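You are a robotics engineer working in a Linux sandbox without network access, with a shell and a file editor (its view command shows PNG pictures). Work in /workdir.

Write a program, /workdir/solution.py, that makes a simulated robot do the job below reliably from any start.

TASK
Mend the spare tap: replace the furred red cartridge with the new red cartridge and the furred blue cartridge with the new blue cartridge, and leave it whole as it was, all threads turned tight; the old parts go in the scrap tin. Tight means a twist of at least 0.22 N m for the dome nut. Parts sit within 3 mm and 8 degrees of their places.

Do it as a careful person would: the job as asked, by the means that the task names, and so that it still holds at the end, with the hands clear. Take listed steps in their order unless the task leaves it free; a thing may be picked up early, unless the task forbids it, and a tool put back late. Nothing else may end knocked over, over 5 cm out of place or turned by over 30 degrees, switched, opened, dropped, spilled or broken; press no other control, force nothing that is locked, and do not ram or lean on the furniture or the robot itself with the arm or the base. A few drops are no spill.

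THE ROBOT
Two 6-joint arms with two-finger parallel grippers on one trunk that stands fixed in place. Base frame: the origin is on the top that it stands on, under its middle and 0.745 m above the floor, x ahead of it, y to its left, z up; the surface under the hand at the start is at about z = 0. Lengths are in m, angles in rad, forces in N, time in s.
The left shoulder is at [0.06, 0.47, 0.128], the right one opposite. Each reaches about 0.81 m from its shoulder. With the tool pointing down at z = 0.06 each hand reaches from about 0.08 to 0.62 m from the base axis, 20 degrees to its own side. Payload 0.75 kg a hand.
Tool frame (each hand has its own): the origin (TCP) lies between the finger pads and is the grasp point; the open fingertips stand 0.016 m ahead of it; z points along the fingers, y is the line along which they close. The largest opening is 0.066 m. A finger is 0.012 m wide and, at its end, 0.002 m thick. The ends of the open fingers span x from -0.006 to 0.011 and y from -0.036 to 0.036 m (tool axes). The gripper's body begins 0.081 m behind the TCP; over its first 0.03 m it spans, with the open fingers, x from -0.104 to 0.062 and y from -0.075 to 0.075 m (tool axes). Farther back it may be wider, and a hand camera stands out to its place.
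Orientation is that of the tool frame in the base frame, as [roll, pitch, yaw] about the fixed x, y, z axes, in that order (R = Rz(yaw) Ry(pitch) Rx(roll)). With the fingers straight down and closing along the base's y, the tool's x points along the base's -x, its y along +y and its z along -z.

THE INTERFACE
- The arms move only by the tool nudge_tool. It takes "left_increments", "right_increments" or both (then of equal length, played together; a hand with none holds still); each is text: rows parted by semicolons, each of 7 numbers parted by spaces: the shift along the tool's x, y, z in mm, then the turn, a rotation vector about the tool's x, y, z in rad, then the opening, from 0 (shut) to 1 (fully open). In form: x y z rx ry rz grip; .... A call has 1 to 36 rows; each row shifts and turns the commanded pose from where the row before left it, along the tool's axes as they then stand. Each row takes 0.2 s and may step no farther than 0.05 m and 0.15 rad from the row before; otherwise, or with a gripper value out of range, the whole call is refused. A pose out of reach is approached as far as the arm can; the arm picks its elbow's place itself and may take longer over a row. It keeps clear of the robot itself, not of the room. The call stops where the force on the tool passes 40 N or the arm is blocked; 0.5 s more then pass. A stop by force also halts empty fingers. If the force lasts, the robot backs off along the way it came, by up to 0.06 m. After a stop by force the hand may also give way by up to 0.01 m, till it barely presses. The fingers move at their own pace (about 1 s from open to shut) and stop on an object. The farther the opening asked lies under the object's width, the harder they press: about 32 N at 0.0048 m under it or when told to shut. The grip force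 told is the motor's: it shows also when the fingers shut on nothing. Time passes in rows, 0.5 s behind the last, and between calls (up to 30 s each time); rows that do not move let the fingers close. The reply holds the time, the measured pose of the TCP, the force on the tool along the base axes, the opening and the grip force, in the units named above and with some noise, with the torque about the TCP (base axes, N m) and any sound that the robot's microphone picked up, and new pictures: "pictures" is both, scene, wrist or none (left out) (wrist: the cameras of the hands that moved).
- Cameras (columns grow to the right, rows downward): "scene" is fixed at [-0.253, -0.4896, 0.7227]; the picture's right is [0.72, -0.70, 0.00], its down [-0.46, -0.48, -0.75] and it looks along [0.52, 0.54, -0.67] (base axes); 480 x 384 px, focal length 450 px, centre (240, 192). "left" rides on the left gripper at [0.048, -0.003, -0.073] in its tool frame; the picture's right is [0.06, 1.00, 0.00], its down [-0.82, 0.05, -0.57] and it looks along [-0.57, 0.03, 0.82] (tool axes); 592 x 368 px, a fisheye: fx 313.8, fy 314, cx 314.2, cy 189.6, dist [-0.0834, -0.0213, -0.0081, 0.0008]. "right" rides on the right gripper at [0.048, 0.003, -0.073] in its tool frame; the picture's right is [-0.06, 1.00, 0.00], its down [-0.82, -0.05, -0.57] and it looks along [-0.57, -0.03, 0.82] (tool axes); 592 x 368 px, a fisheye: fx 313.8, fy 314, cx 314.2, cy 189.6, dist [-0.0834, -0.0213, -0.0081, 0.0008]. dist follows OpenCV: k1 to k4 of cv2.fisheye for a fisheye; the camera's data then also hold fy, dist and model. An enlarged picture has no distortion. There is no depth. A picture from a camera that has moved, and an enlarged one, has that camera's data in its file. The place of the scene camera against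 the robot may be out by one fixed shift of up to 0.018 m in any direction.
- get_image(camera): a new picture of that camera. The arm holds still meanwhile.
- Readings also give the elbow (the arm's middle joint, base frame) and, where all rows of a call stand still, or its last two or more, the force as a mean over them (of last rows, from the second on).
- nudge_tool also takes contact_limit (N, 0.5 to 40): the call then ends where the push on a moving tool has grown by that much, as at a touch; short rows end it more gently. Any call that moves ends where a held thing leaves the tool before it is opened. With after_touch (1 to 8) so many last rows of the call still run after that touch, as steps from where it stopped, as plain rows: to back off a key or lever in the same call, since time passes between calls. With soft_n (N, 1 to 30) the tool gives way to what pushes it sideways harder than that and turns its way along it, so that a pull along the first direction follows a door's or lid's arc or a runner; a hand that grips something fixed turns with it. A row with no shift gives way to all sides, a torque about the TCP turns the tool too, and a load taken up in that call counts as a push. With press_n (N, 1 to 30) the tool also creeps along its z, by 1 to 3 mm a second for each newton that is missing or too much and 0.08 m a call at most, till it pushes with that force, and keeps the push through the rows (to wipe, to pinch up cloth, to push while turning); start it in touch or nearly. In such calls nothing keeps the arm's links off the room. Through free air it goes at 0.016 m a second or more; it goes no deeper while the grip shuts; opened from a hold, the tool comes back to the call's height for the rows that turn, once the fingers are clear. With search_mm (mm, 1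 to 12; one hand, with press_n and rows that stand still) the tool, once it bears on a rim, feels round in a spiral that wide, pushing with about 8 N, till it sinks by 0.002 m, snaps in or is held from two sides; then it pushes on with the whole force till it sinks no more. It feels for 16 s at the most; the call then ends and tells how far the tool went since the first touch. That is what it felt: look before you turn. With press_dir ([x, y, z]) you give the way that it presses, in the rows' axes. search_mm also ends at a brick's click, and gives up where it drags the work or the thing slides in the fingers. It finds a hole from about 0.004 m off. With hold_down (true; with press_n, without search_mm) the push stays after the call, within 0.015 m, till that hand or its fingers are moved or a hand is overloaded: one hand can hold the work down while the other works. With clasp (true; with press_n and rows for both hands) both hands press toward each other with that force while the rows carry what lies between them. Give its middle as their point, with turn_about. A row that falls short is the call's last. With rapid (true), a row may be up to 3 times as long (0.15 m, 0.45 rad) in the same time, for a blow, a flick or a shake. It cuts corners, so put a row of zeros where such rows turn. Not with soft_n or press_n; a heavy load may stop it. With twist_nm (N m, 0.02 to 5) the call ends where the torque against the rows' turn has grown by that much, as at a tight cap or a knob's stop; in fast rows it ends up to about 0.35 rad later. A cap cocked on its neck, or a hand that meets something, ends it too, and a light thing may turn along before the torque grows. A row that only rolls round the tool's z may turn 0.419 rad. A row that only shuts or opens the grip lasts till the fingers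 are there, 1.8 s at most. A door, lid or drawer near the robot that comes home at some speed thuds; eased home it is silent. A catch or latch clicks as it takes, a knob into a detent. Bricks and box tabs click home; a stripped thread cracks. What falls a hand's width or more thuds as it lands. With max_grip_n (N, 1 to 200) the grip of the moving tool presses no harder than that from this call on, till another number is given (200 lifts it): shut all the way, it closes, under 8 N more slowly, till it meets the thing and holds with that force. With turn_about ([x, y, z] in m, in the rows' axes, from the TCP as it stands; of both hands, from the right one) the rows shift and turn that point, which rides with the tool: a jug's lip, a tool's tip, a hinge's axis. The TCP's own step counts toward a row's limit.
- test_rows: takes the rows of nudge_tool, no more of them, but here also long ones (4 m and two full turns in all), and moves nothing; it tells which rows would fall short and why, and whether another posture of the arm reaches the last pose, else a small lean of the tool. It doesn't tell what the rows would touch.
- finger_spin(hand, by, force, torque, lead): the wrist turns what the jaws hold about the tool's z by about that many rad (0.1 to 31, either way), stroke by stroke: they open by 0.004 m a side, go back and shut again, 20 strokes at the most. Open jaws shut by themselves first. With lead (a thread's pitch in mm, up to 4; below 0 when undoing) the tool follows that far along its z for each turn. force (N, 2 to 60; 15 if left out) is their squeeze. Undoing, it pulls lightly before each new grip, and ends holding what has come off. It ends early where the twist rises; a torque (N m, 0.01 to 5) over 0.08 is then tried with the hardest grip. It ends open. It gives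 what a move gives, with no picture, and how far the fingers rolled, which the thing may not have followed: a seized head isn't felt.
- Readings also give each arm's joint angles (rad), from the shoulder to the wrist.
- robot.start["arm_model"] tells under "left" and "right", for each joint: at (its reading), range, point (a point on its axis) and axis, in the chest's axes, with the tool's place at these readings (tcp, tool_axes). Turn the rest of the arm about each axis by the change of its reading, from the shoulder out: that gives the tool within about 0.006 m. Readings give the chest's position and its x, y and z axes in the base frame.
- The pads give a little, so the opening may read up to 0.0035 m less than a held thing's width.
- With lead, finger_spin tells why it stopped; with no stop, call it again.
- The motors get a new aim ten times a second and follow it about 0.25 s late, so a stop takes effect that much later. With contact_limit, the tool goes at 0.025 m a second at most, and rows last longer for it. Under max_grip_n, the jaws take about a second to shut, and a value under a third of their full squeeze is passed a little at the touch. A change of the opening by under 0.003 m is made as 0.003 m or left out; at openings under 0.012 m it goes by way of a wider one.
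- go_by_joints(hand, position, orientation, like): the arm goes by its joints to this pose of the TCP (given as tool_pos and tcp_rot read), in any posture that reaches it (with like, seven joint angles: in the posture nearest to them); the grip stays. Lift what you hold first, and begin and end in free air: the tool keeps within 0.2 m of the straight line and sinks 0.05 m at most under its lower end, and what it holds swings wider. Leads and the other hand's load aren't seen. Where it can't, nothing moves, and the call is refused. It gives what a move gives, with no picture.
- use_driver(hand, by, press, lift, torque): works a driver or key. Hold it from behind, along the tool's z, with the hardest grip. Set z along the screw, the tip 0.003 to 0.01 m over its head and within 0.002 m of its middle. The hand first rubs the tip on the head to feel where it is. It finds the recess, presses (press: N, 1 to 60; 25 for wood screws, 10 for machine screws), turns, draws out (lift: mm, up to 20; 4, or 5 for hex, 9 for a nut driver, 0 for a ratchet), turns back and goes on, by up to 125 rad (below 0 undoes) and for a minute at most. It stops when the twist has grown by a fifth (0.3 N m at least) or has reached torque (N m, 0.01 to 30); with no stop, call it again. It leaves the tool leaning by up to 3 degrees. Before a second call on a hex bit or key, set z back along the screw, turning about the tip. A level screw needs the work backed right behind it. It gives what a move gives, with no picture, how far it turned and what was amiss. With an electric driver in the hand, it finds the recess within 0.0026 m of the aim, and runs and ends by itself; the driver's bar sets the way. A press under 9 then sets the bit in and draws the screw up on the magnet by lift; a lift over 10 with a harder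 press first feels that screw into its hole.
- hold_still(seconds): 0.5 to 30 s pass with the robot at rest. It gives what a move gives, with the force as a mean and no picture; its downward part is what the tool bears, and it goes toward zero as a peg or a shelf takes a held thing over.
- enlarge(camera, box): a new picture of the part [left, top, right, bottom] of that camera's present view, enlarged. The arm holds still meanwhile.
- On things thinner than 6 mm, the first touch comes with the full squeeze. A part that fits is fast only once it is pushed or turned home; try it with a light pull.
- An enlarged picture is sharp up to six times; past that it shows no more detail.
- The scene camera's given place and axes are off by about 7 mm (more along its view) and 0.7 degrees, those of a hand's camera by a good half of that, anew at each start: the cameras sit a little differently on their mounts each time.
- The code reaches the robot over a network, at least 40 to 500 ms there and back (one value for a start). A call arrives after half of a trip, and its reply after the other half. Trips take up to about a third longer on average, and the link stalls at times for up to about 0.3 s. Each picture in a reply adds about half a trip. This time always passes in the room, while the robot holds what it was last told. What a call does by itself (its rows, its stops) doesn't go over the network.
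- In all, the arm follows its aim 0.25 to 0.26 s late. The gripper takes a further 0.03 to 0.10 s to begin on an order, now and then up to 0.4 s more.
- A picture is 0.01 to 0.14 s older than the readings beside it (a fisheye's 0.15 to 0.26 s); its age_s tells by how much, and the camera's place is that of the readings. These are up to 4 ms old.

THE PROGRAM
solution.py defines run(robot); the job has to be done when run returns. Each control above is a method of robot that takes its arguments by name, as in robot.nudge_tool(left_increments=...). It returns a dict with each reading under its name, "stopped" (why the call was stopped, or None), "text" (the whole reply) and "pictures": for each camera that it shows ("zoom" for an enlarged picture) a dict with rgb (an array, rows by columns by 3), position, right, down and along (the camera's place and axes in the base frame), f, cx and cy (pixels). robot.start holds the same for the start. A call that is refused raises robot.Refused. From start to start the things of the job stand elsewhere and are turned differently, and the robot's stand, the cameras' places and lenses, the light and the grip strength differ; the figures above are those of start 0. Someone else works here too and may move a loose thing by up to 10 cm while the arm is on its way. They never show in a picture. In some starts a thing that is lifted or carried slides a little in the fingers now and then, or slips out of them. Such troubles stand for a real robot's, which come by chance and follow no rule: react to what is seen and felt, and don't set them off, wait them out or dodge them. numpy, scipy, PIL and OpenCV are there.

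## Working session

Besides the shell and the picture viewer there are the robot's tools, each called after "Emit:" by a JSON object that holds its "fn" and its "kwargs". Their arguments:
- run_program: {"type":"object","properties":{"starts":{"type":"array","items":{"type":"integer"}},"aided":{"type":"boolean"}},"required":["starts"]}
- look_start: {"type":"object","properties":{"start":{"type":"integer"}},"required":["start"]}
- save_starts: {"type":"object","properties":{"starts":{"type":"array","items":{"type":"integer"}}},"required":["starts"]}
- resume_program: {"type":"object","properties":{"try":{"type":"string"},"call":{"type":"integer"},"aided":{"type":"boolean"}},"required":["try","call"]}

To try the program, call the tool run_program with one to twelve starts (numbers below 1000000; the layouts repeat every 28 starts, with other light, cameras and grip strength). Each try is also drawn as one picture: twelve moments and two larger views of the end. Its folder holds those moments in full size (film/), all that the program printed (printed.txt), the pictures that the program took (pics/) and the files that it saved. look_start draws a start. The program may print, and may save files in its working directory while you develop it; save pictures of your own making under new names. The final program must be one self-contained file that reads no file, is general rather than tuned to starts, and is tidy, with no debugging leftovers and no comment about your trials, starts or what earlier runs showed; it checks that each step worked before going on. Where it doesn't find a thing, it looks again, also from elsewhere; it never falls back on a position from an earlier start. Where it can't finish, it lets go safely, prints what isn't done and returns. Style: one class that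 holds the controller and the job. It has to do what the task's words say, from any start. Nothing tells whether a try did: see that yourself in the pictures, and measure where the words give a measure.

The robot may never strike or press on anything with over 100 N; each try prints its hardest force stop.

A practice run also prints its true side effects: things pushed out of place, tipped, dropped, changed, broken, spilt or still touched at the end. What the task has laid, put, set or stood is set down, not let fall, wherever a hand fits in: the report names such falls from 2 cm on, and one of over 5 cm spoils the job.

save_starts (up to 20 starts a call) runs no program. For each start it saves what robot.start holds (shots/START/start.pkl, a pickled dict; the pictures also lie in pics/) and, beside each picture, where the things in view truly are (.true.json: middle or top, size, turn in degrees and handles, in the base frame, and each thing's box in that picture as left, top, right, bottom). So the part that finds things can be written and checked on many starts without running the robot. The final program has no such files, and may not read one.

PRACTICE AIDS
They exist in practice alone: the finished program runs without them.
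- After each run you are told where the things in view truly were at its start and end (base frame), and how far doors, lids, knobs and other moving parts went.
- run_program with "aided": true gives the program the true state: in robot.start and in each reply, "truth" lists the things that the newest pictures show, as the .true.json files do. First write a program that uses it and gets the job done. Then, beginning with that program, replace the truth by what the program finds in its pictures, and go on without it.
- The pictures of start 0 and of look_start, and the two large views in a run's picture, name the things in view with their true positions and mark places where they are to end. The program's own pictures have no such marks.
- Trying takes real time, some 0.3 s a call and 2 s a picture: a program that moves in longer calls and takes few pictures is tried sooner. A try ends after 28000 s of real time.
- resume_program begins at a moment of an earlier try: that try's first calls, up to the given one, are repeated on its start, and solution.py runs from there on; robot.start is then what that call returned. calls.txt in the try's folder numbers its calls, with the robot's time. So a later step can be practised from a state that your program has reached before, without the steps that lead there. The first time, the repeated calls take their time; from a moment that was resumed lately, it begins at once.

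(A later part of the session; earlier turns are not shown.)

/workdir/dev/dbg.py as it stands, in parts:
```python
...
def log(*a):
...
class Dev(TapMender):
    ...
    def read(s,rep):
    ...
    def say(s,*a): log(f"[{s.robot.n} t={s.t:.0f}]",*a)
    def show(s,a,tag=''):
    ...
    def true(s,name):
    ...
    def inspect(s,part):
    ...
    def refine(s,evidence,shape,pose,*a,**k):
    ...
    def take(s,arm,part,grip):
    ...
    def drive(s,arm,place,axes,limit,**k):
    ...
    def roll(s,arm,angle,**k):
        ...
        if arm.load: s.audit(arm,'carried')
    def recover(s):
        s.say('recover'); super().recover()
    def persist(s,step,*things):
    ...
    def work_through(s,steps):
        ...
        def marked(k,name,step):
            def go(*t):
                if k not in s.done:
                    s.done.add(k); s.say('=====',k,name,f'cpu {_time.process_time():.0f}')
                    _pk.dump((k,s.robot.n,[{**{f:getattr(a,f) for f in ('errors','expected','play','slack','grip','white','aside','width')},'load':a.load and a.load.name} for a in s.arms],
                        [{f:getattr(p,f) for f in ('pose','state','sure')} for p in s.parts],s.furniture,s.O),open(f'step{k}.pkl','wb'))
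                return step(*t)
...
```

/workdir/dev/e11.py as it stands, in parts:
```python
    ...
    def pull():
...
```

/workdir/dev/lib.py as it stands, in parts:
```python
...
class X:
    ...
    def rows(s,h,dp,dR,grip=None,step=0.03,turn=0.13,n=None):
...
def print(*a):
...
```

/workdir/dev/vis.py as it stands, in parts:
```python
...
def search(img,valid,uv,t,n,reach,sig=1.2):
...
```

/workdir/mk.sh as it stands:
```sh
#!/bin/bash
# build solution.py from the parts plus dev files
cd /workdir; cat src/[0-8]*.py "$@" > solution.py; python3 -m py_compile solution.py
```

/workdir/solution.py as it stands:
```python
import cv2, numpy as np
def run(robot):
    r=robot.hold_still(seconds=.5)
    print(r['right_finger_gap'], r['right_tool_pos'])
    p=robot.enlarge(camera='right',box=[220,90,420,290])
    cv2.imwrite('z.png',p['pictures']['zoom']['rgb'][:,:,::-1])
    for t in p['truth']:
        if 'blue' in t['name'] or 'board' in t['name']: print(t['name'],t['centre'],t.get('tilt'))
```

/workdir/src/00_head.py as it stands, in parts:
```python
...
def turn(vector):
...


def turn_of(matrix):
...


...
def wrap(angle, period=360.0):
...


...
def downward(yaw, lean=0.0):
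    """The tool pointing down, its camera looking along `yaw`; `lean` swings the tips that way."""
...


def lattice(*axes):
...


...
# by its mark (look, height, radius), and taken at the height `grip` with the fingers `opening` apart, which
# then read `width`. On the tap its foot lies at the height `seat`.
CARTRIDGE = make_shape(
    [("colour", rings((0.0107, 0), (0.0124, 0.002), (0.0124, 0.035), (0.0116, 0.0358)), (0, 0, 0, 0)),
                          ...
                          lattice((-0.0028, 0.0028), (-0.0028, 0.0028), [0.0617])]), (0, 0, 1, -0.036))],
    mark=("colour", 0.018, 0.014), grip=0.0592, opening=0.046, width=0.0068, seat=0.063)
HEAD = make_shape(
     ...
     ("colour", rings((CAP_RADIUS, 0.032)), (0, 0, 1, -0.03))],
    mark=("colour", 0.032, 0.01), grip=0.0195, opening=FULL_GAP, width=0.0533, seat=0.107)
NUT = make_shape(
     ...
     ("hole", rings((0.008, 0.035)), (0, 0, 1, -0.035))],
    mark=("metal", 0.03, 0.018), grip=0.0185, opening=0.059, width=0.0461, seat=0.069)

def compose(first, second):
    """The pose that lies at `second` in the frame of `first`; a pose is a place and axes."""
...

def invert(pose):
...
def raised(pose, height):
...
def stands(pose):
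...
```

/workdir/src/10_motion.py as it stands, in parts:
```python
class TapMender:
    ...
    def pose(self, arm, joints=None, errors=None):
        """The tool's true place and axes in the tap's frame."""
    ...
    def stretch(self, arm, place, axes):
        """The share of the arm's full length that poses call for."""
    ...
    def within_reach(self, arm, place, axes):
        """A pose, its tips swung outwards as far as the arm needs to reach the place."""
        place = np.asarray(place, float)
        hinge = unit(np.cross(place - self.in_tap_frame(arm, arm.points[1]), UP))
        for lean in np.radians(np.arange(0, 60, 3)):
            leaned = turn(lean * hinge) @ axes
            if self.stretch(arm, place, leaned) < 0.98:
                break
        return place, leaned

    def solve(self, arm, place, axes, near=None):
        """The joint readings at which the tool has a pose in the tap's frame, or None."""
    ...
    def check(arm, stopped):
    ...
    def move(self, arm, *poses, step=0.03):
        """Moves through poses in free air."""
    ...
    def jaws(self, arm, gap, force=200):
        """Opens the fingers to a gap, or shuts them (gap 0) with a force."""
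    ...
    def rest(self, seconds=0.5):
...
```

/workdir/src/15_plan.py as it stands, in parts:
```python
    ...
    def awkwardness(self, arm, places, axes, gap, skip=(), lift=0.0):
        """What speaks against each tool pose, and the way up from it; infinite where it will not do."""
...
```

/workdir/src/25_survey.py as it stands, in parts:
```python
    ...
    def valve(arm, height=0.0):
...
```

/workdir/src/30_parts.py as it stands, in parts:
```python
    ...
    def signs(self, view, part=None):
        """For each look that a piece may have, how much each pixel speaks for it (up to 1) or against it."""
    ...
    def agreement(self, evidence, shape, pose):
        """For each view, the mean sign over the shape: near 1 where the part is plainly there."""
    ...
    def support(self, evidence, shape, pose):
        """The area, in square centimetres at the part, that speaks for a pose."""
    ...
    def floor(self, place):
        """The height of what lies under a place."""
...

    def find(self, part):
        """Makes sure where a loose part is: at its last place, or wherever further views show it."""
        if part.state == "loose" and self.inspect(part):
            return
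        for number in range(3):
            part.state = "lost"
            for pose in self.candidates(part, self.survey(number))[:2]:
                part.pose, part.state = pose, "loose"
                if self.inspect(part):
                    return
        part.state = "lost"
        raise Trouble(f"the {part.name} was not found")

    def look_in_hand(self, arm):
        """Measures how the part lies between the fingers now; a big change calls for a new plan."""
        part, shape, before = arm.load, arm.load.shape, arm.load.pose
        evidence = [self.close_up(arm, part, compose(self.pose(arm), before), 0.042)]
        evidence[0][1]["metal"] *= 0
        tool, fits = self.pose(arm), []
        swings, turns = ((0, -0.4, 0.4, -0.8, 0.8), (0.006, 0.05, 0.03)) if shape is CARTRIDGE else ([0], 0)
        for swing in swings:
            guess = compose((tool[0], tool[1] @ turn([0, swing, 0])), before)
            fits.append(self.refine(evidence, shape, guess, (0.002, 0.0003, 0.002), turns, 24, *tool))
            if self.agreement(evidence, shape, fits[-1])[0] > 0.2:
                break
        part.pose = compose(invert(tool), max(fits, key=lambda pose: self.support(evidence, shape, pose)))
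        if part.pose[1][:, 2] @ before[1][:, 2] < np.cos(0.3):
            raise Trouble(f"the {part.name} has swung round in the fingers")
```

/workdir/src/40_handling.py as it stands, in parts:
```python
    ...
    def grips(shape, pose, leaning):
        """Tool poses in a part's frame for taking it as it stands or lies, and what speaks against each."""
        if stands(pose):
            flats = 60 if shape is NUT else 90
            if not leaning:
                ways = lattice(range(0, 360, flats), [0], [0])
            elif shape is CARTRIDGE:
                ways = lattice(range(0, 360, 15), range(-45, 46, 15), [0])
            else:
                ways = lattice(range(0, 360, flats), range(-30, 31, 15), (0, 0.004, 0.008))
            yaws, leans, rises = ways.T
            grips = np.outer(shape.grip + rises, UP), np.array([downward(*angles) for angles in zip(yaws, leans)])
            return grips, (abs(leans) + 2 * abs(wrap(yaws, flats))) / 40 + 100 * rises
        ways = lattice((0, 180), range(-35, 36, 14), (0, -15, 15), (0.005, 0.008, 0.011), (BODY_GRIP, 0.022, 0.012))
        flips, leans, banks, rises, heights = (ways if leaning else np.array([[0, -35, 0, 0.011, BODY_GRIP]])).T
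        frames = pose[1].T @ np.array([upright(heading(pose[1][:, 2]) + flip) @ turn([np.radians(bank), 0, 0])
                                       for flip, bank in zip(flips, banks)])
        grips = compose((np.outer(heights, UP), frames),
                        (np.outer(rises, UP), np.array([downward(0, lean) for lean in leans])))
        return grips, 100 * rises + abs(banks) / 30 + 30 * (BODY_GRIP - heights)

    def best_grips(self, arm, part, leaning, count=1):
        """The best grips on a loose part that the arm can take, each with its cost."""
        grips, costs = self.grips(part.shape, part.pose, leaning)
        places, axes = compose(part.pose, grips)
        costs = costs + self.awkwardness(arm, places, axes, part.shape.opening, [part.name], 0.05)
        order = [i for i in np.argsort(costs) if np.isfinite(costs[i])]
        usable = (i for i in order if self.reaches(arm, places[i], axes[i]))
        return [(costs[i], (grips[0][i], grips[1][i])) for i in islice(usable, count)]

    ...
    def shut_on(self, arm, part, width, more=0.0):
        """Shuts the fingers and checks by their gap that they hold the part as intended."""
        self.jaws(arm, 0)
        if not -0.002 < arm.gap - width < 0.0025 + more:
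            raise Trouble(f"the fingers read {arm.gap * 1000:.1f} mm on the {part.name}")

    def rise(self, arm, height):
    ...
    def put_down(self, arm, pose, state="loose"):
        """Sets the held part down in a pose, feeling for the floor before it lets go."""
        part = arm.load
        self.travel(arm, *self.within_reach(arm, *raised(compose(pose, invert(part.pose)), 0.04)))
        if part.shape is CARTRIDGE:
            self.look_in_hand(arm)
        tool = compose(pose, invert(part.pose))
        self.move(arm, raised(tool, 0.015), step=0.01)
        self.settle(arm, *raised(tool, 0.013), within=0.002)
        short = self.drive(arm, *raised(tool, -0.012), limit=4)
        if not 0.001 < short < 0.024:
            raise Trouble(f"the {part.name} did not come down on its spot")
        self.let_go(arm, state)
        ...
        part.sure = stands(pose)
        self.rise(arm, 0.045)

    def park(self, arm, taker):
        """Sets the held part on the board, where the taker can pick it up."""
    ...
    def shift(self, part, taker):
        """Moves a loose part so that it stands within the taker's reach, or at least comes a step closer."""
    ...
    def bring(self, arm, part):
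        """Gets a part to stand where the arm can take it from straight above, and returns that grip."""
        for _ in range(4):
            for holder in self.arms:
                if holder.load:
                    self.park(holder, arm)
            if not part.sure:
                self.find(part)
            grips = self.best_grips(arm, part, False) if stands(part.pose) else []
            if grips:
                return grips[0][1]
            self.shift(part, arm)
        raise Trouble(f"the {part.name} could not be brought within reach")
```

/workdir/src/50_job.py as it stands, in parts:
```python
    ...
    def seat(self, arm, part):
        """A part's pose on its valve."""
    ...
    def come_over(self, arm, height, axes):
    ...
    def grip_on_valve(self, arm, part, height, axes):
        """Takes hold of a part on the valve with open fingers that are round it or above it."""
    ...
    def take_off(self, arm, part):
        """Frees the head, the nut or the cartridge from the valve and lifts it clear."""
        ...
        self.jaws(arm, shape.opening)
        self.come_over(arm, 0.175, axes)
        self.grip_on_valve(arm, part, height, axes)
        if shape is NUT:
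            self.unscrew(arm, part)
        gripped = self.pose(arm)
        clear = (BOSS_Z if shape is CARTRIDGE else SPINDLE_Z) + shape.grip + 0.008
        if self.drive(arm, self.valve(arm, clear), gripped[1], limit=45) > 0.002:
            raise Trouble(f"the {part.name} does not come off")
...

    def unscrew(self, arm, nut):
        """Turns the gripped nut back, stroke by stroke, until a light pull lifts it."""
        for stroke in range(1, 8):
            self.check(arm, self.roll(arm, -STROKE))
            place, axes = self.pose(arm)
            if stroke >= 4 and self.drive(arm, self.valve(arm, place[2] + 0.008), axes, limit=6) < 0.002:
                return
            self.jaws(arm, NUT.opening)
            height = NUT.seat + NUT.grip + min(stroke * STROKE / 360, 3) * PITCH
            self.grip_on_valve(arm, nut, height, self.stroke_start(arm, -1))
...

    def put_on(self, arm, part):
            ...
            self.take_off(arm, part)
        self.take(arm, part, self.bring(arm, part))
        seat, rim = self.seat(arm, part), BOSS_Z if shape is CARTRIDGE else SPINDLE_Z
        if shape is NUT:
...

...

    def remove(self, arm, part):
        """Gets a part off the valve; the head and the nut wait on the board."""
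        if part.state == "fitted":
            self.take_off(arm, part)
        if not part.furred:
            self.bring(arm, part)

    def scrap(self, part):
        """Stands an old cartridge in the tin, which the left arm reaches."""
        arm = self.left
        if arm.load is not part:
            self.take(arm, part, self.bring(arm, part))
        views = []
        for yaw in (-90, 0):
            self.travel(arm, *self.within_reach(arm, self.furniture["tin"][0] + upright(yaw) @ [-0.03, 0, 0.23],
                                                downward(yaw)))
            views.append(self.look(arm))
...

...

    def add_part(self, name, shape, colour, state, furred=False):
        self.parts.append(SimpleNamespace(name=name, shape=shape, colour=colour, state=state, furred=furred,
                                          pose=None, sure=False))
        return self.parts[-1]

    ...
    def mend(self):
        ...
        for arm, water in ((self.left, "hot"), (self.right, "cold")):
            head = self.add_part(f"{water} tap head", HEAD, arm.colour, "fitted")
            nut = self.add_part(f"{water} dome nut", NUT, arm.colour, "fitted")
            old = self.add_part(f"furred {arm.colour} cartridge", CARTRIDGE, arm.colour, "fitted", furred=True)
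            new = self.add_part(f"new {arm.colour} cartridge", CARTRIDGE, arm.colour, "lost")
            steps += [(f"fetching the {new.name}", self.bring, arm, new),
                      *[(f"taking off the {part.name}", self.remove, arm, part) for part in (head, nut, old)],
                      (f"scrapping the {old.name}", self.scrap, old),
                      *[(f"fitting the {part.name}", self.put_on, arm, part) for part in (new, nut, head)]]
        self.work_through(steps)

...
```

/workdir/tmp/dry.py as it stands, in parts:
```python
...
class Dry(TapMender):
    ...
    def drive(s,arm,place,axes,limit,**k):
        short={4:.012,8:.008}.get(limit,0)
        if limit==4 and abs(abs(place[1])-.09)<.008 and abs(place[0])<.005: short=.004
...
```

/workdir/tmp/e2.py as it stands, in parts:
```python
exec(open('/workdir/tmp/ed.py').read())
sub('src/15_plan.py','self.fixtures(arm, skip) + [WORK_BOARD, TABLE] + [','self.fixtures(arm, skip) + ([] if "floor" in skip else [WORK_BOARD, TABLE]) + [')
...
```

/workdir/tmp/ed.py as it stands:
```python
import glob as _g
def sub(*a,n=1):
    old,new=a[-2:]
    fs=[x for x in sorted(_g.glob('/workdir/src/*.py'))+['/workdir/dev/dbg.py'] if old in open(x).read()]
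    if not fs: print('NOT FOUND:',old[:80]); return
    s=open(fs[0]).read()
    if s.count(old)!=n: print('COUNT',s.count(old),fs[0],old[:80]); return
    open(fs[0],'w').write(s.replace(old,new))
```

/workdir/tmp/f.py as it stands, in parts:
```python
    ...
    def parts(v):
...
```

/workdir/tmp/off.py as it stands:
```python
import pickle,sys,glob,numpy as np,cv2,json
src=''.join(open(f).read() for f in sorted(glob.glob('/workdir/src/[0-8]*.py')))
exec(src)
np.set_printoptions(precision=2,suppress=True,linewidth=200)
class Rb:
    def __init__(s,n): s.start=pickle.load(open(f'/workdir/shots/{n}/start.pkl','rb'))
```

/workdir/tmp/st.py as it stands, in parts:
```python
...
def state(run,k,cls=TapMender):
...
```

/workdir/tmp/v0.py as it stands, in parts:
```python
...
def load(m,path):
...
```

Emit:
{"fn": "resume_program", "kwargs": {"try": "032_start110", "call": 740, "aided": true}}

```text
start 110: the program ran to its end; ended at 1392 s after 2 calls; force stops 1, the hardest at 40 N; side effects: dm cold old is still touched; picture: runs/035_start110/film.png
truly, at the start (base frame, m): new red cartridge middle [0.273, -0.236, 0.04], turned -157.0 degrees; new blue cartridge middle [0.459, 0.039, 0.04], turned 13.0 degrees; dome nut middle [0.36, 0.04, 0.086], turned -90.0 degrees; hot tap head middle [0.36, 0.04, 0.123], turned -90.0 degrees; dome nut middle [0.36, -0.14, 0.086], turned -90.0 degrees; cold tap head middle [0.36, -0.14, 0.123], turned -90.0 degrees; scrap top [0.36, 0.178, 0.013], turned -90.0 degrees; spare tap middle [0.319, -0.05, 0.079], turned -90.0 degrees; green work board middle [0.33, -0.05, 0.005], turned -90.0 degrees; scrap tin middle [0.36, 0.178, 0.021], turned -90.0 degrees; spare tap leaflet middle [0.644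, -0.149, 0.133], turned -92.0 degrees
truly, at the end (base frame, m): new red cartridge middle [0.357, 0.041, 0.094], turned -90.0 degrees; new blue cartridge middle [0.22, 0.059, 0.04], turned 42.0 degrees; dome nut middle [0.36, 0.041, 0.086], turned -3.0 degrees; hot tap head middle [0.36, 0.041, 0.123], turned -90.0 degrees; dome nut middle [0.219, -0.25, 0.027], turned 81.0 degrees; cold tap head middle [0.355, -0.319, 0.025], turned -180.0 degrees; furred red cartridge middle [0.363, 0.193, 0.044], turned 0.0 degrees; furred blue cartridge middle [0.449, -0.297, 0.041], turned 91.0 degrees; scrap top [0.36, 0.178, 0.013], turned -90.0 degrees; spare tap leaflet middle [0.644, -0.149, 0.133], turned -92.0 degrees; scrap tin middle [0.36, 0.178, 0.021], turned -90.0 degrees; spare tap middle [0.318, -0.049, 0.079], turned -90.0 degrees; green work board middle [0.33, -0.05, 0.005], turned -90.0 degrees
0.0037 [0.4392, -0.2988, 0.0698]
new blue cartridge [0.22, 0.059, 0.04] 0
furred blue cartridge [0.449, -0.297, 0.041] 13
green work board [0.33, -0.05, 0.005] 0
```

View /workdir/runs/035_start110/z.png

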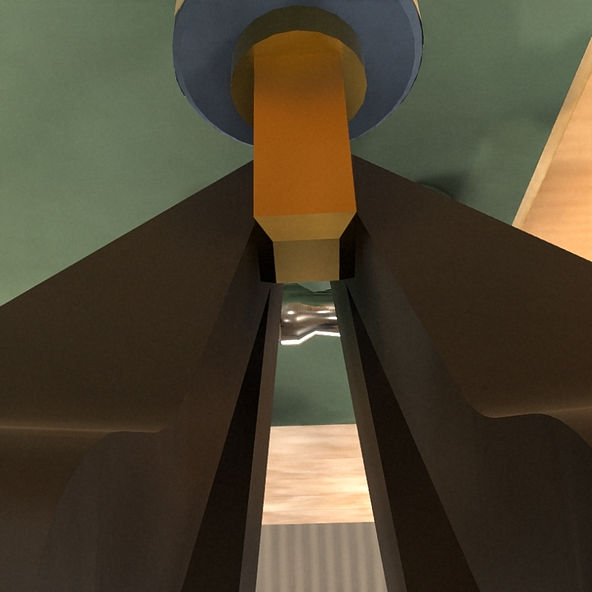

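```bash
cd /workdir && ./mk.sh dev/dbg.py && cat tmp/v0.py | head -30 && cat > tmp/t1.py <<'EOF'
exec(open('/workdir/tmp/st.py').read())
import re,os
np.set_printoptions(precision=1,suppress=True)
for f in sorted(glob.glob('runs/03[12]*/log.txt')):
    run=f.split('/')[1]; L=open(f).read().split('\n'); m=state(run,6)
    for i,l in enumerate(L):
        x=re.search(r'seen take (\d+) (.*?) mid',l)
        if not x or 'cartridge' not in x[2]: continue
        part=next(p for p in m.parts if p.name==x[2])
        v=load(m,f'runs/{run}/v{int(x[1]):02d}_take.pkl'); ev=[(v,m.signs(v,part))]
        p=m.refine(ev,part.shape,v.pose,0.003,(0,0,.08),24)
        d=(p[0]-v.pose[0])@v.tool_axes*1000
        h=''
        for l2 in L[i+1:i+12]:
            y=re.search(r'in hand \[(.*?)\].*-> \[(.*?)\]',l2)
            if 'TROUBLE' in l2: h='TROUBLE'; break
            if y:
                z=re.findall(r'z=\[(.*?)\]',l2); a,b,za,zb=[np.array(list(map(float,s.split()))) for s in (y[1],y[2],*z)]
                g=59 if stands(v.pose) else 25
                h=(b+zb/57.3*g)-(a+za/57.3*g); break
        lean=np.degrees(np.arcsin(-v.tool_axes[2,0]))
        if abs(lean)>5 or run[-1] in '012': print(run[4:],x[1],x[2][:8],'S' if stands(v.pose) else 'L',f'{lean:.0f}',d,h,flush=True)
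EOF
python3 tmp/t1.py
```

```text
exec(open('/workdir/tmp/off.py').read())
def load(m,path):
    d=pickle.load(open(path,'rb')); a=m.left if d['arm']=='left' else m.right
    v=SimpleNamespace(**d); v.arm=a
    v.pixels=lambda P,v=v: project(v.picture,(P-v.place)@v.axes)
    return v
def setup(run,n):
    m=TapMender(Rb(n if n<28 else n%28))
    st=pickle.load(open(f'{run}/state.pkl','rb'))
    for a,d in zip(m.arms,st):
        a.__dict__.update(d); a.views=[load(m,f'{run}/{a.name}{k}.pkl') for k in range(7)]
        m.balance(a)
    return m
def overlay(v,shape,place,axes,img=None):
    img=np.ascontiguousarray(v.picture['rgb'][:,:,::-1]) if img is None else img
    px=v.pixels(shape.points@axes.T+place)
    for sp in shape.spans: cv2.polylines(img,[cv2.convexHull(np.rint(px[sp]*16).astype(np.int32))],True,(0,255,255),1,cv2.LINE_AA,4)
    return img
def sheet(ims,cols,h,name='tmp/m.png'):
    ims=[cv2.resize(i,(int(i.shape[1]*h/i.shape[0]),h),interpolation=cv2.INTER_AREA) for i in ims]
    w=max(i.shape[1] for i in ims); ims=[np.pad(i,((0,0),(0,w-i.shape[1]),(0,0))) for i in ims]
    while len(ims)%cols: ims.append(np.zeros_like(ims[0]))
    cv2.imwrite('/workdir/'+name,np.vstack([np.hstack(ims[i:i+cols]) for i in range(0,len(ims),cols)]))
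def grey(s): return cv2.cvtColor(((s+1)*127).astype(np.uint8),cv2.COLOR_GRAY2BGR)
start41 3 new red  S 15 [ 0.  -0.  -0.1] [ 0.5 -0.1  0.3]
start41 8 new red  S 1 [-0.1 -0.1  0.7] [0.1 0.  0. ]
start41 15 new blue S -16 [ 0.3 -0.  -0.6] [-0.5 -0.   0.3]
start41 20 furred b S -1 [-0.  -0.   0.2] [-0.8 -0.1  1.4]
start41 22 new blue S 1 [ 0.2 -0.  -0.7] [-0.4 -0.   0.5]
start47 17 new blue L 7 [-0.6 -0.1  2.1] [ 0.3 -0.  -0.2]
start47 21 new blue L -35 [ 0.6  0.  -1.4] [0.3 0.  0.8]
start48 20 new blue L 7 [-0.9 -0.3  2.8] [ 0.2 -0.1  1.8]
start48 24 new blue L -35 [ 0.4  0.  -1. ] [-0.1 -1.9 -1. ]
start51 3 new red  S -1 [-0.   0.   0.1] [-0.   0.1 -0.1]
start51 8 new red  S 1 [ 0.9 -0.  -2.2] [ 0.6  0.1 -0.6]
start51 15 new blue L 7 [-0.1 -0.2  0.5] [-0.1 -0.2 -0.3]
start51 19 new blue L -36 [ 0.7 -0.1 -1.3] [ 0.8 -0.1 -0.4]
start51 23 new blue L -36 [ 0.8  0.  -1.5] [-2.7  1.9  2.2]
start51 28 furred b S -1 [ 1.1  0.  -2.1] [ 1.1  0.1 -0.7]
start51 30 new blue S -1 [ 0.7  0.  -1.5] [-0.4 -0.   0.2]
start52 3 new red  S -0 [ 0.2  0.  -0.4] [0.4 0.1 0. ]
start52 8 new red  S 0 [ 0.7 -0.1 -2.6] [-0.2  0.1  0. ]
start52 15 new blue L 7 [-0.5  0.1  2.1] [ 0.2 -0.2  0.6]
start52 19 new blue L -36 [-0.3 -0.   0.6] [-0.5  0.1  2. ]
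start52 24 furred b S 1 [ 0.9  0.  -2.1] [-0.1 -0.  -0.6]
start52 26 new blue S 0 [-0.1  0.   0.2] [ 1.  -0.   1.4]
start58 3 new red  S 16 [ 0.2 -0.  -0.9] [ 0.9  0.1 -0.2]
start58 15 new blue L -35 [-0.6  0.   1.4] [-0.9 -0.2  1.4]
start65 3 new red  S 16 [-0.1  0.   0.4] [-0.  -0.1  0.8]
start65 15 new blue L 21 [-0.2  0.   1.2] [ 0.4 -1.   0.4]
start65 19 new blue L -36 [ 0.9  0.1 -1.7] [-0.   0.1  0.5]
start71 3 new red  S -0 [ 0.2 -0.  -0.9] [ 0.4 -0.   2.6]
start71 8 new red  S 0 [ 0.3  0.  -1.1] [ 0.6  0.1 -0.4]
start71 17 new blue L -7 [-0.2 -0.1  0.4] [ 0.2 -0.  -0.3]
start71 21 new blue L -35 [ 0.3  0.1 -0.7] [2.2 0.  0.8]
start71 26 furred b S 1 [ 0.4 -0.  -1.2] [-0.6 -0.  -0.9]
start71 28 new blue S -1 [ 0.6 -0.1 -1.6] [-0.3 -0.  -0.3]
start100 3 new red  S 15 [ 0.1  0.  -0.4] [ 0.4 -0.1  0.4]
start100 8 new red  S 1 [ 0.2 -0.  -0.5] [-0.2 -0.   0.8]
start100 16 furred b S -1 [ 0.2  0.  -0.6] [-0.6  0.1 -1.3]
start100 18 new blue S -1 [ 0.5  0.  -1.3] [-0.2  0.1  0.2]
start101 3 new red  S 15 [0.  0.  0.1] [-0.5 -0.1  0.3]
start101 8 new red  S 1 [ 0.4  0.  -1. ] [-1.3  0.   0.2]
start101 16 furred b S -1 [ 0.3  0.  -0.6] [0.6 0.1 0.2]
start101 18 new blue S 1 [-0.7  0.1  2.3] [-0.1 -0.   0.3]
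start102 3 new red  S 0 [ 0.1  0.  -0.4] [-0.1  0.1  0.4]
start103 15 new blue L 7 [-0.7 -0.   2. ] [ 0.7 -0.  -0.5]
start103 19 new blue L -36 [ 0.7  0.1 -1.2] TROUBLE
start104 15 new blue L 7 [-1.1 -0.4  3.4] [0.5 0.  0.4]
start104 19 new blue L -36 [ 0.5  0.1 -1. ] [-0.4 -1.8 -0.2]
start105 3 new red  S 15 [-0.  -0.   0.1] [-0.3 -0.   0. ]
start106 3 new red  S 15 [-0.1 -0.   0.5] [-0.1 -0.   0.8]
start107 15 new blue L 7 [-0.2 -0.2  0.5] [ 0.1 -0.3  0.1]
start107 19 new blue L -35 [ 0.9  0.  -1.8] [ 1.1 -0.1 -1. ]
start107 23 new blue L -36 [ 1.   0.1 -1.9] [ 0.6 -0.2 -1.3]
start107 29 new blue L -36 [ 0.9 -0.  -1.9] [-0.3  1.7 -0.4]
start108 15 new blue L 7 [-1.  -0.5  3.9] [ 0.7 -0.   0.8]
start108 19 new blue L -35 [ 0.8  0.  -1.7] [ 0.3 -0.   0.2]
start110 3 new red  S 0 [ 0.3 -0.  -0.8] [ 0.7  0.1 -0.3]
start110 8 new red  S 1 [ 0.1  0.  -0.2] [-0.   0.   0.3]
start110 15 new blue S -15 [ 0.6 -0.  -1.1] [-0.1  0.1  0.1]
start110 20 furred b S 30 [ 0.6  0.1 -3.4] TROUBLE
start110 23 furred b S 30 [ 0.4 -0.  -2.2] TROUBLE
start110 26 furred b S 30 [ 0.3  0.1 -2.2] TROUBLE
start110 29 furred b S 30 [ 0.3  0.1 -1.9] TROUBLE
start110 32 furred b S 30 [ 0.4  0.1 -2. ] TROUBLE
start111 3 new red  S 0 [ 0.2  0.  -0.3] [0.8 0.1 0.1]
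start111 8 new red  S 2 [ 1.1  0.1 -2.7] [ 0.1  0.  -0.7]
start111 16 furred b S 2 [ 0.7  0.  -1.7] [0.9 0.1 0.2]
start111 18 new blue S 1 [ 0.7  0.  -1.9] [ 0.1 -0.  -0.1]
```

```bash
cd /workdir && cp -r src tmp/src_032 && cat > tmp/e1.py <<'EOF'
exec(open('/workdir/tmp/ed.py').read())
# within_reach
sub('''        for lean in np.radians(np.arange(0, 60, 3)):
            leaned = turn(lean * hinge) @ axes
            if self.stretch(arm, place, leaned) < 0.98:
                break
        return place, leaned
''','''        for lean in np.radians(np.arange(0, 60, 3)):
            leaned = turn(lean * hinge) @ axes
            if self.stretch(arm, place, leaned) < 0.98 and self.solve(arm, place, leaned) is not None:
                return place, leaned
        return place, axes
''')
# grips
sub('''                ways = lattice(range(0, 360, 15), range(-45, 46, 15), [0])
''','''                # Leaning forwards dips the fingers' corners towards the collar, so those grips lie higher.
                ways = lattice(range(0, 360, 15), range(-45, 46, 15), [0.0035])
                ways[:, 2] *= ways[:, 1] > 0
''')
sub('''            return grips, (abs(leans) + 2 * abs(wrap(yaws, flats))) / 40 + 100 * rises
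        ways = lattice((0, 180), range(-35, 36, 14), (0, -15, 15), (0.005, 0.008, 0.011), (BODY_GRIP, 0.022, 0.012))
''','''            return grips, (abs(leans) + 2 * abs(wrap(yaws, flats))) / 40 + 100 * rises * (shape is not CARTRIDGE)
        ways = lattice((0, 180), (-43, *range(-35, 36, 14)), (0, -15, 15), (0.005, 0.008, 0.011),
                       (BODY_GRIP, 0.022, 0.012))
''')
sub('''        return grips, 100 * rises + abs(banks) / 30 + 30 * (BODY_GRIP - heights)
''','''        return grips, 100 * rises + abs(banks) / 30 + 30 * (BODY_GRIP - heights) + (leans < -35)
''')
sub('''        """The best grips on a loose part that the arm can take, each with its cost."""
        grips, costs = self.grips(part.shape, part.pose, leaning)
        places, axes = compose(part.pose, grips)
        costs = costs + self.awkwardness(arm, places, axes, part.shape.opening, [part.name], 0.05)
''','''        """The best grips on a loose part that the arm can take, each with its cost; failed ones cost more."""
        grips, costs = self.grips(part.shape, part.pose, leaning)
        places, axes = compose(part.pose, grips)
        costs = costs + self.awkwardness(arm, places, axes, part.shape.opening, [part.name], 0.05)
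        for failed in part.failed_grips:
            costs += 2 * (np.linalg.norm(turn_of(axes @ failed.T), axis=1) < 0.5)
''')
sub('''        if not -0.002 < arm.gap - width < 0.0025 + more:
''','''        if not -0.002 < arm.gap - width < 0.0025 + more:
            part.failed_grips.append(self.pose(arm)[1])
''')
sub('''        for _ in range(4):
            for holder in self.arms:
                if holder.load:
                    self.park(holder, arm)
            if not part.sure:
                self.find(part)
            grips = self.best_grips(arm, part, False) if stands(part.pose) else []
            if grips:
                return grips[0][1]
            self.shift(part, arm)
''','''        for _ in range(12):
            if self.left.load or self.right.load:
                self.park(self.left if self.left.load else self.right, arm)
            elif not part.sure:
                self.find(part)
            elif part.state == "fitted":
                self.take_off(part.arm, part)
            else:
                grips = self.best_grips(arm, part, False) if stands(part.pose) else []
                if grips:
                    return grips[0][1]
                self.shift(part, arm)
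''')
sub('''        short = self.drive(arm, *raised(tool, -0.012), limit=4)
        if not 0.001 < short < 0.024:''','''        short = self.drive(arm, *raised(tool, -0.02), limit=4)
        if not 0.001 < short < 0.032:''')
EOF
python3 tmp/e1.py; grep -n "\.sure\|\.state" src/*.py | cut -c1-170; grep -h "put_down" -A6 runs/032*/log.txt | grep -o "short [-0-9.]*" | awk '{print int($2)}' | sort -n | uniq -c | tr '\n' ';'
```

```text
src/15_plan.py:17:            for part in self.parts if part.state in ("loose", "scrapped") and part.name not in skip]
src/30_parts.py:180:                  if other is not part and other.state in ("loose", "scrapped")]
src/30_parts.py:239:        part.sure = self.agreement(evidence, shape, pose).min() > PLAINLY_SEEN
src/30_parts.py:241:        return part.sure
src/30_parts.py:245:        if part.state == "loose" and self.inspect(part):
src/30_parts.py:248:            part.state = "lost"
src/30_parts.py:250:                part.pose, part.state = pose, "loose"
src/30_parts.py:253:        part.state = "lost"
src/40_handling.py:87:        part.sure = False
src/40_handling.py:105:        part.pose, part.state, arm.load, arm.width = (place, axes), "held", part, arm.gap
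src/40_handling.py:109:        part.pose, part.state = compose(self.pose(arm), part.pose), state
src/40_handling.py:126:        part.sure = stands(pose)
src/40_handling.py:156:                part.sure = False
src/40_handling.py:165:            elif not part.sure:
src/40_handling.py:167:            elif part.state == "fitted":
src/50_job.py:64:        if part.state == "fitted":
src/50_job.py:157:        if part.state == "fitted":
src/50_job.py:191:                arm.load.state, arm.load.sure, arm.load = "lost", False, None
src/50_job.py:221:            poses = self.candidates(part, views) if part.state == "lost" else []
src/50_job.py:223:                part.pose, part.state = poses[0], "loose"
      1 4;      1 6;      5 8;     19 9;     15 10;     17 11;     23 12;     12 13;      5 14;      1 15;      1 22;
```

```bash
cd /workdir && cat > tmp/e2.py <<'EOF'
exec(open('/workdir/tmp/ed.py').read())
sub('''# then read `width`. On the tap its foot lies at the height `seat`.
''','''# then read `width`. On the tap its foot lies at the height `seat`; without it they read less than `bare` there.
''')
sub("width=0.0068, seat=0.063)","width=0.0068, seat=0.063, bare=0.003)")
sub("width=0.0533, seat=0.107)","width=0.0533, seat=0.107, bare=0.015)")
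sub("width=0.0461, seat=0.069)","width=0.0461, seat=0.069, bare=0.04)")
sub('''    def find(self, part):
        """Makes sure where a loose part is: at its last place, or wherever further views show it."""
        if part.state == "loose" and self.inspect(part):
            return
''','''    def feel_valve(self, part):
        """Pinches a part's place on the valve from two sides, which centres it; tells whether it is there."""
        arm, shape = part.arm, part.shape
        if any(other is not part and other.arm is arm and other.state == "fitted" and other.shape.seat >= shape.seat
               for other in self.parts):
            return False
        self.jaws(arm, FULL_GAP)
        for yaw in (0, 90 * arm.side):
            self.come_over(arm, 0.175, downward(yaw))
            self.move(arm, (self.valve(arm, shape.seat + shape.grip + 0.01), downward(yaw)), step=0.008)
            self.jaws(arm, 0, force=10)
            part.sure = arm.gap > shape.bare
            self.jaws(arm, FULL_GAP)
            self.move(arm, (self.valve(arm, 0.175), downward(yaw)), step=0.012)
            if not part.sure:
                return False
        part.state = "fitted"
        return True

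    def find(self, part):
        """Makes sure where a part is: at its last place, on its valve, or wherever further views show it."""
        if self.inspect(part) if part.state == "loose" else self.feel_valve(part):
            return
''')
sub('''        swings, turns = ((0, -0.4, 0.4, -0.8, 0.8), (0.006, 0.05, 0.03)) if shape is CARTRIDGE else ([0], 0)
        for swing in swings:
            guess = compose((tool[0], tool[1] @ turn([0, swing, 0])), before)
            fits.append(self.refine(evidence, shape, guess, (0.002, 0.0003, 0.002), turns, 24, *tool))
            if self.agreement(evidence, shape, fits[-1])[0] > 0.2:
                break
        part.pose = compose(invert(tool), max(fits, key=lambda pose: self.support(evidence, shape, pose)))
''','''        swings, turns = ((0, -0.4, 0.4, -0.8, 0.8), (0.006, 0.05, 0.03)) if shape is CARTRIDGE else ([0], 0)
        for swing in swings:
            guess = compose((tool[0], tool[1] @ turn([0, swing, 0])), before)
            pose = self.refine(evidence, shape, guess, (0.002, 0.0003, 0.002), turns, 24, *tool)
            fits.append((self.support(evidence, shape, pose) - bool(swing), pose))
            if self.agreement(evidence, shape, pose)[0] > 0.2:
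                break
        part.pose = compose(invert(tool), max(fits, key=lambda fit: fit[0])[1])
''')
sub('''        self.come_over(arm, 0.175, axes)
        self.grip_on_valve(arm, part, height, axes)
        if shape is NUT:
            self.unscrew(arm, part)
''','''        self.come_over(arm, 0.175, axes)
        part.sure = False
        # After a failed attempt the part may sit loosely, above its seat.
        self.grip_on_valve(arm, part, height + 0.003 * self.attempt, axes)
        if shape is NUT:
            self.unscrew(arm, part)
''')
sub('''        for stroke in range(1, 8):
            self.check(arm, self.roll(arm, -STROKE))
            place, axes = self.pose(arm)
            if stroke >= 4 and self.drive(arm, self.valve(arm, place[2] + 0.008), axes, limit=6) < 0.002:
                return
            self.jaws(arm, NUT.opening)
''','''        if self.attempt and self.lifts(arm):
            return
        for stroke in range(1, 8):
            self.check(arm, self.roll(arm, -STROKE))
            if (self.attempt or stroke * STROKE > 3 * 360) and self.lifts(arm):
                return
            self.jaws(arm, NUT.opening)
''')
sub('''    def unscrew(self, arm, nut):
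''','''    def lifts(self, arm):
        """Whether what the fingers grip on the valve follows a light pull."""
        place, axes = self.pose(arm)
        return self.drive(arm, self.valve(arm, place[2] + 0.008), axes, limit=6) < 0.002

    def unscrew(self, arm, nut):
''')
sub('''        if part.state == "fitted":
            self.take_off(arm, part)
        self.take(arm, part, self.bring(arm, part))
''','''        self.take(arm, part, self.bring(arm, part))
''')
sub('''    def remove(self, arm, part):
        """Gets a part off the valve; the head and the nut wait on the board."""
        if part.state == "fitted":
            self.take_off(arm, part)
        if not part.furred:
            self.bring(arm, part)
''','''    def draw_out(self, arm, old):
        """Gets an old cartridge out of its valve; the right arm sets it down for the left one."""
        if old.state != "held" and not old.sure:
            self.find(old)
        if old.state == "fitted":
            self.take_off(arm, old)
        if self.right.load:
            self.park(self.right, self.left)
''')
sub('''    def add_part(self, name, shape, colour, state, furred=False):
        self.parts.append(SimpleNamespace(name=name, shape=shape, colour=colour, state=state, furred=furred,
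                                          pose=None, sure=False))
''','''    def add_part(self, name, shape, arm, state, furred=False):
        """A part of an arm's valve. It is fitted, held, loose, lost or scrapped; `sure` if that needs no check."""
        self.parts.append(SimpleNamespace(name=name, shape=shape, arm=arm, colour=arm.colour, furred=furred,
                                          state=state, sure=state == "fitted", pose=None, failed_grips=[]))
''')
sub('''            head = self.add_part(f"{water} tap head", HEAD, arm.colour, "fitted")
            nut = self.add_part(f"{water} dome nut", NUT, arm.colour, "fitted")
            old = self.add_part(f"furred {arm.colour} cartridge", CARTRIDGE, arm.colour, "fitted", furred=True)
            new = self.add_part(f"new {arm.colour} cartridge", CARTRIDGE, arm.colour, "lost")
            steps += [(f"fetching the {new.name}", self.bring, arm, new),
                      *[(f"taking off the {part.name}", self.remove, arm, part) for part in (head, nut, old)],
                      (f"scrapping the {old.name}", self.scrap, old),
                      *[(f"fitting the {part.name}", self.put_on, arm, part) for part in (new, nut, head)]]
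''','''            head = self.add_part(f"{water} tap head", HEAD, arm, "fitted")
            nut = self.add_part(f"{water} dome nut", NUT, arm, "fitted")
            old = self.add_part(f"furred {arm.colour} cartridge", CARTRIDGE, arm, "fitted", furred=True)
            new = self.add_part(f"new {arm.colour} cartridge", CARTRIDGE, arm, "lost")
            steps += [(f"fetching the {new.name}", self.bring, arm, new),
                      *[(f"taking off the {part.name}", self.bring, arm, part) for part in (head, nut)],
                      (f"taking out the {old.name}", self.draw_out, arm, old)]
            fitting = [(f"fitting the {part.name}", self.put_on, arm, part) for part in (new, nut, head)]
            scrapping = [(f"scrapping the {old.name}", self.scrap, old)]
            # The left arm goes straight on to the tin; the other cartridge waits until the board is clear.
            steps += scrapping + fitting if arm is self.left else fitting + scrapping
''')
EOF
python3 tmp/e2.py; ./mk.sh dev/dbg.py; python3 tmp/h1.py 2>&1 | head -14; grep -l "swung" runs/*/log.txt;  grep -h "seen hand" runs/03[12]*/log.txt | awk '{print $NF}' | sort | uniq -c | head -8
```

```text
032_start103 [23.2  0.4 22.2] yaw=19.6 z=[-45.6  -0.2 -34.8]
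    -0.3 [18.   0.5 26.9] yaw=15.3 z=[-33.3  -0.5 -46.7] 6.87 [0.45]
    -0.15 [20.8  0.4 25. ] yaw=17.2 z=[-39.9  -0.4 -41.2] 7.34 [0.5]
    0 [23.2  0.3 22.3] yaw=19.4 z=[-45.6  -0.1 -34.8] 7.46 [0.54]
    0.15 [25.   0.3 21.5] yaw=24.0 z=[-50.2   0.  -27.6] 7.27 [0.57]
    0.3 [27.   0.3 19.8] yaw=31.8 z=[-53.8   0.1 -19.7] 6.59 [0.56]
032_start107 [21.9  1.9 23.5] yaw=-82.0 z=[-47.6  -0.4 -31.9]
    -0.3 [18.   3.3 29.5] yaw=-77.2 z=[-36.   -1.9 -44.5] 2.83 [0.17]
    -0.15 [19.9  2.9 26.9] yaw=-79.6 z=[-42.3  -1.2 -38.7] 2.89 [0.18]
    0 [21.7  2.7 23.9] yaw=-81.6 z=[-47.6  -0.8 -31.9] 2.94 [0.2]
    0.15 [23.1  2.6 23.1] yaw=-83.6 z=[-51.8  -0.6 -24.4] 2.75 [0.2]
    0.3 [24.4  2.5 21.6] yaw=-85.5 z=[-54.9  -0.6 -16.4] 2.41 [0.19]
031_start47 [25.9 -0.1 21.3] yaw=19.6 z=[-47.8   0.3 -31.6]
    -0.3 [22.7  0.1 26.4] yaw=15.0 z=[-36.3  -0.3 -44.3] 3.33 [0.19]
runs/032_start103/log.txt
      1 [-0.06]
      1 [0.15]
      1 [0.18]
      1 [0.19]
      1 [0.23]
      1 [0.24]
      4 [0.25]
      4 [0.26]
```

```bash
cd /workdir && cat > tmp/e3.py <<'EOF'
exec(open('/workdir/tmp/ed.py').read())
sub('''        if self.inspect(part) if part.state == "loose" else self.feel_valve(part):
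''','''        if part.sure or (self.inspect(part) if part.state == "loose" else self.feel_valve(part)):
''')
sub('''        part.pose, part.state, arm.load, arm.width = (place, axes), "held", part, arm.gap
''','''        part.pose, part.state, part.sure = (place, axes), "held", True
        arm.load, arm.width = part, arm.gap
''')
sub('''        part.pose, part.state = compose(self.pose(arm), part.pose), state
''','''        part.pose, part.state, part.sure = compose(self.pose(arm), part.pose), state, False
''')
sub('''        if old.state != "held" and not old.sure:
            self.find(old)
''','''        self.find(old)
''')
sub('''        arm = self.left
        if arm.load is not part:
''','''        arm = self.left
        self.find(part)
        if part.state in ("loose", "scrapped") and self.floor(part.pose[0]) == TIN_FLOOR:
            part.state = "scrapped"
            return
        if arm.load is not part:
''')
sub("""('pose','state','sure')""","""('pose','state','sure','failed_grips')""")
sub('''    def recover(s):
''','''    def feel_valve(s,part):
        r=super().feel_valve(part); s.say('feel',part.name,r); s.true(part.name); return r
    def jaws(s,arm,gap,force=200):
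        super().jaws(arm,gap,force)
        if force<200: s.show(arm,'  pinch')
    def recover(s):
''')
EOF
python3 tmp/e3.py; sed -i 's/short={4:.012,8:.008}/short={4:.02,8:.008}/; s/        if part.state==.loose. and s.inspect(part): return/        if part.sure or part.state=="loose" and s.inspect(part): return/' tmp/dry.py; ./mk.sh dev/dbg.py; (python3 tmp/dry.py "range(0,28,2)" 0 0 > tmp/d0.txt 2>&1 &  python3 tmp/dry.py "range(1,28,2)" 0 0 > tmp/d1.txt 2>&1; wait); cat tmp/d0.txt tmp/d1.txt | cut -c1-200
```

```text
0 0 ok [ 0.26 -0.05] takes 9 16s []
2 0 ok [0.26 0.  ] takes 9 15s []
4 0 ok [0.36 0.  ] takes 10 17s []
6 0 ok [ 0.36 -0.05] takes 10 16s []
8 0 ok [ 0.36 -0.05] takes 8 11s []
10 0 ok [0.26 0.  ] takes 10 18s []
12 0 ok [0.31 0.  ] takes 8 12s []
14 0 ok [0.26 0.  ] takes 8 13s []
16 0 ok [0.36 0.  ] takes 8 11s []
18 0 ok [0.31 0.  ] takes 8 11s []
20 0 ok [ 0.26 -0.05] takes 10 19s []
22 0 ok [0.36 0.  ] takes 8 11s []
24 0 ok [ 0.26 -0.05] takes 10 19s []
26 0 ok [ 0.36 -0.05] takes 9 13s []
1 0 ok [ 0.36 -0.05] takes 8 10s []
3 0 ok [0.31 0.  ] takes 8 11s []
5 0 ok [ 0.36 -0.05] takes 8 11s []
7 0 ok [0.36 0.  ] takes 9 13s []
9 0 ok [0.31 0.  ] takes 10 17s []
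11 0 ok [0.31 0.  ] takes 8 11s []
13 0 ok [0.26 0.  ] takes 9 14s []
15 0 ok [ 0.31 -0.05] takes 10 20s []
17 0 ok [0.26 0.  ] takes 8 13s []
19 0 ok [ 0.36 -0.05] takes 10 18s []
21 0 ok [ 0.26 -0.05] takes 8 11s []
23 0 ok [0.31 0.  ] takes 10 22s []
25 0 ok [0.31 0.  ] takes 8 11s []
27 0 ok [0.31 0.  ] takes 8 11s []
```

```bash
cd /workdir && cat > dev/slip.py <<'EOF'

P_SLIP=0.3; ONLY=None
_Dev=Dev
class Dev(_Dev):
    left_m=None; rng=None
    def audit(s,*a): pass
    def shut_on(s,arm,part,*a):
        s.left_m=None
        super().shut_on(arm,part,*a)
        if s.rng is None: s.rng=np.random.default_rng(int(s.robot.start['pictures']['scene']['rgb'][::7,::7].sum())+s.robot.n+SEED)
        if s.attempt==0 and s.rng.random()<P_SLIP and (ONLY is None or any(o in part.name for o in ONLY)):
            s.left_m=s.rng.uniform(.015,.08) if s.rng.random()<.4 else s.rng.uniform(.08,.4); s.slipper=part; s.slip_arm=arm
    def jaws(s,arm,gap,force=200):
        s.left_m=None; super().jaws(arm,gap,force)
    def send(s,arm,rows,**o):
        if s.left_m is None or arm is not s.slip_arm: return super().send(arm,rows,**o)
        before=s.pose(arm)[0]
        L=np.cumsum([np.linalg.norm(r[:3]) for r in rows])
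        if L[-1]<s.left_m:
            r=super().send(arm,rows,**o); s.left_m-=L[-1] if L[-1]>.03 else np.linalg.norm(s.pose(arm)[0]-before); return r
        k=int(np.searchsorted(L,s.left_m)); s.left_m=None
        g=min((arm.gap+.016)/FULL_GAP,1); rows=list(rows[:k+2]); gs=[0 if i<k else g for i in range(len(rows))]+[g]*3; rows+=[np.zeros(6)]*3
        for f in range(len(rows)%36-36,len(rows),36):
            sl=slice(max(f,0),f+36)
            if not rows[sl]: continue
            text=";".join(" ".join(f"{v:.5f}" for v in (*np.multiply(r[:3],1000),*r[3:],gg)) for r,gg in zip(rows[sl],gs[sl]))
            s.read(s.robot.nudge_tool(**{arm.name+"_increments":text}))
        super().send(arm,[np.zeros(6)]); arm.slack=np.zeros(6)
        s.show(arm,'SLIP '+s.slipper.name); s.rest(1); s.robot.get_image(camera=arm.name); s.true(s.slipper.name)
        print('slip',s.robot.n,s.slipper.name,np.round(s.pose(arm)[0]*1000))
        return 'stopped: the held thing left the tool'
SEED=0
EOF
./mk.sh dev/dbg.py dev/slip.py; python3 -c "import solution"
```

```text
(no output)
```

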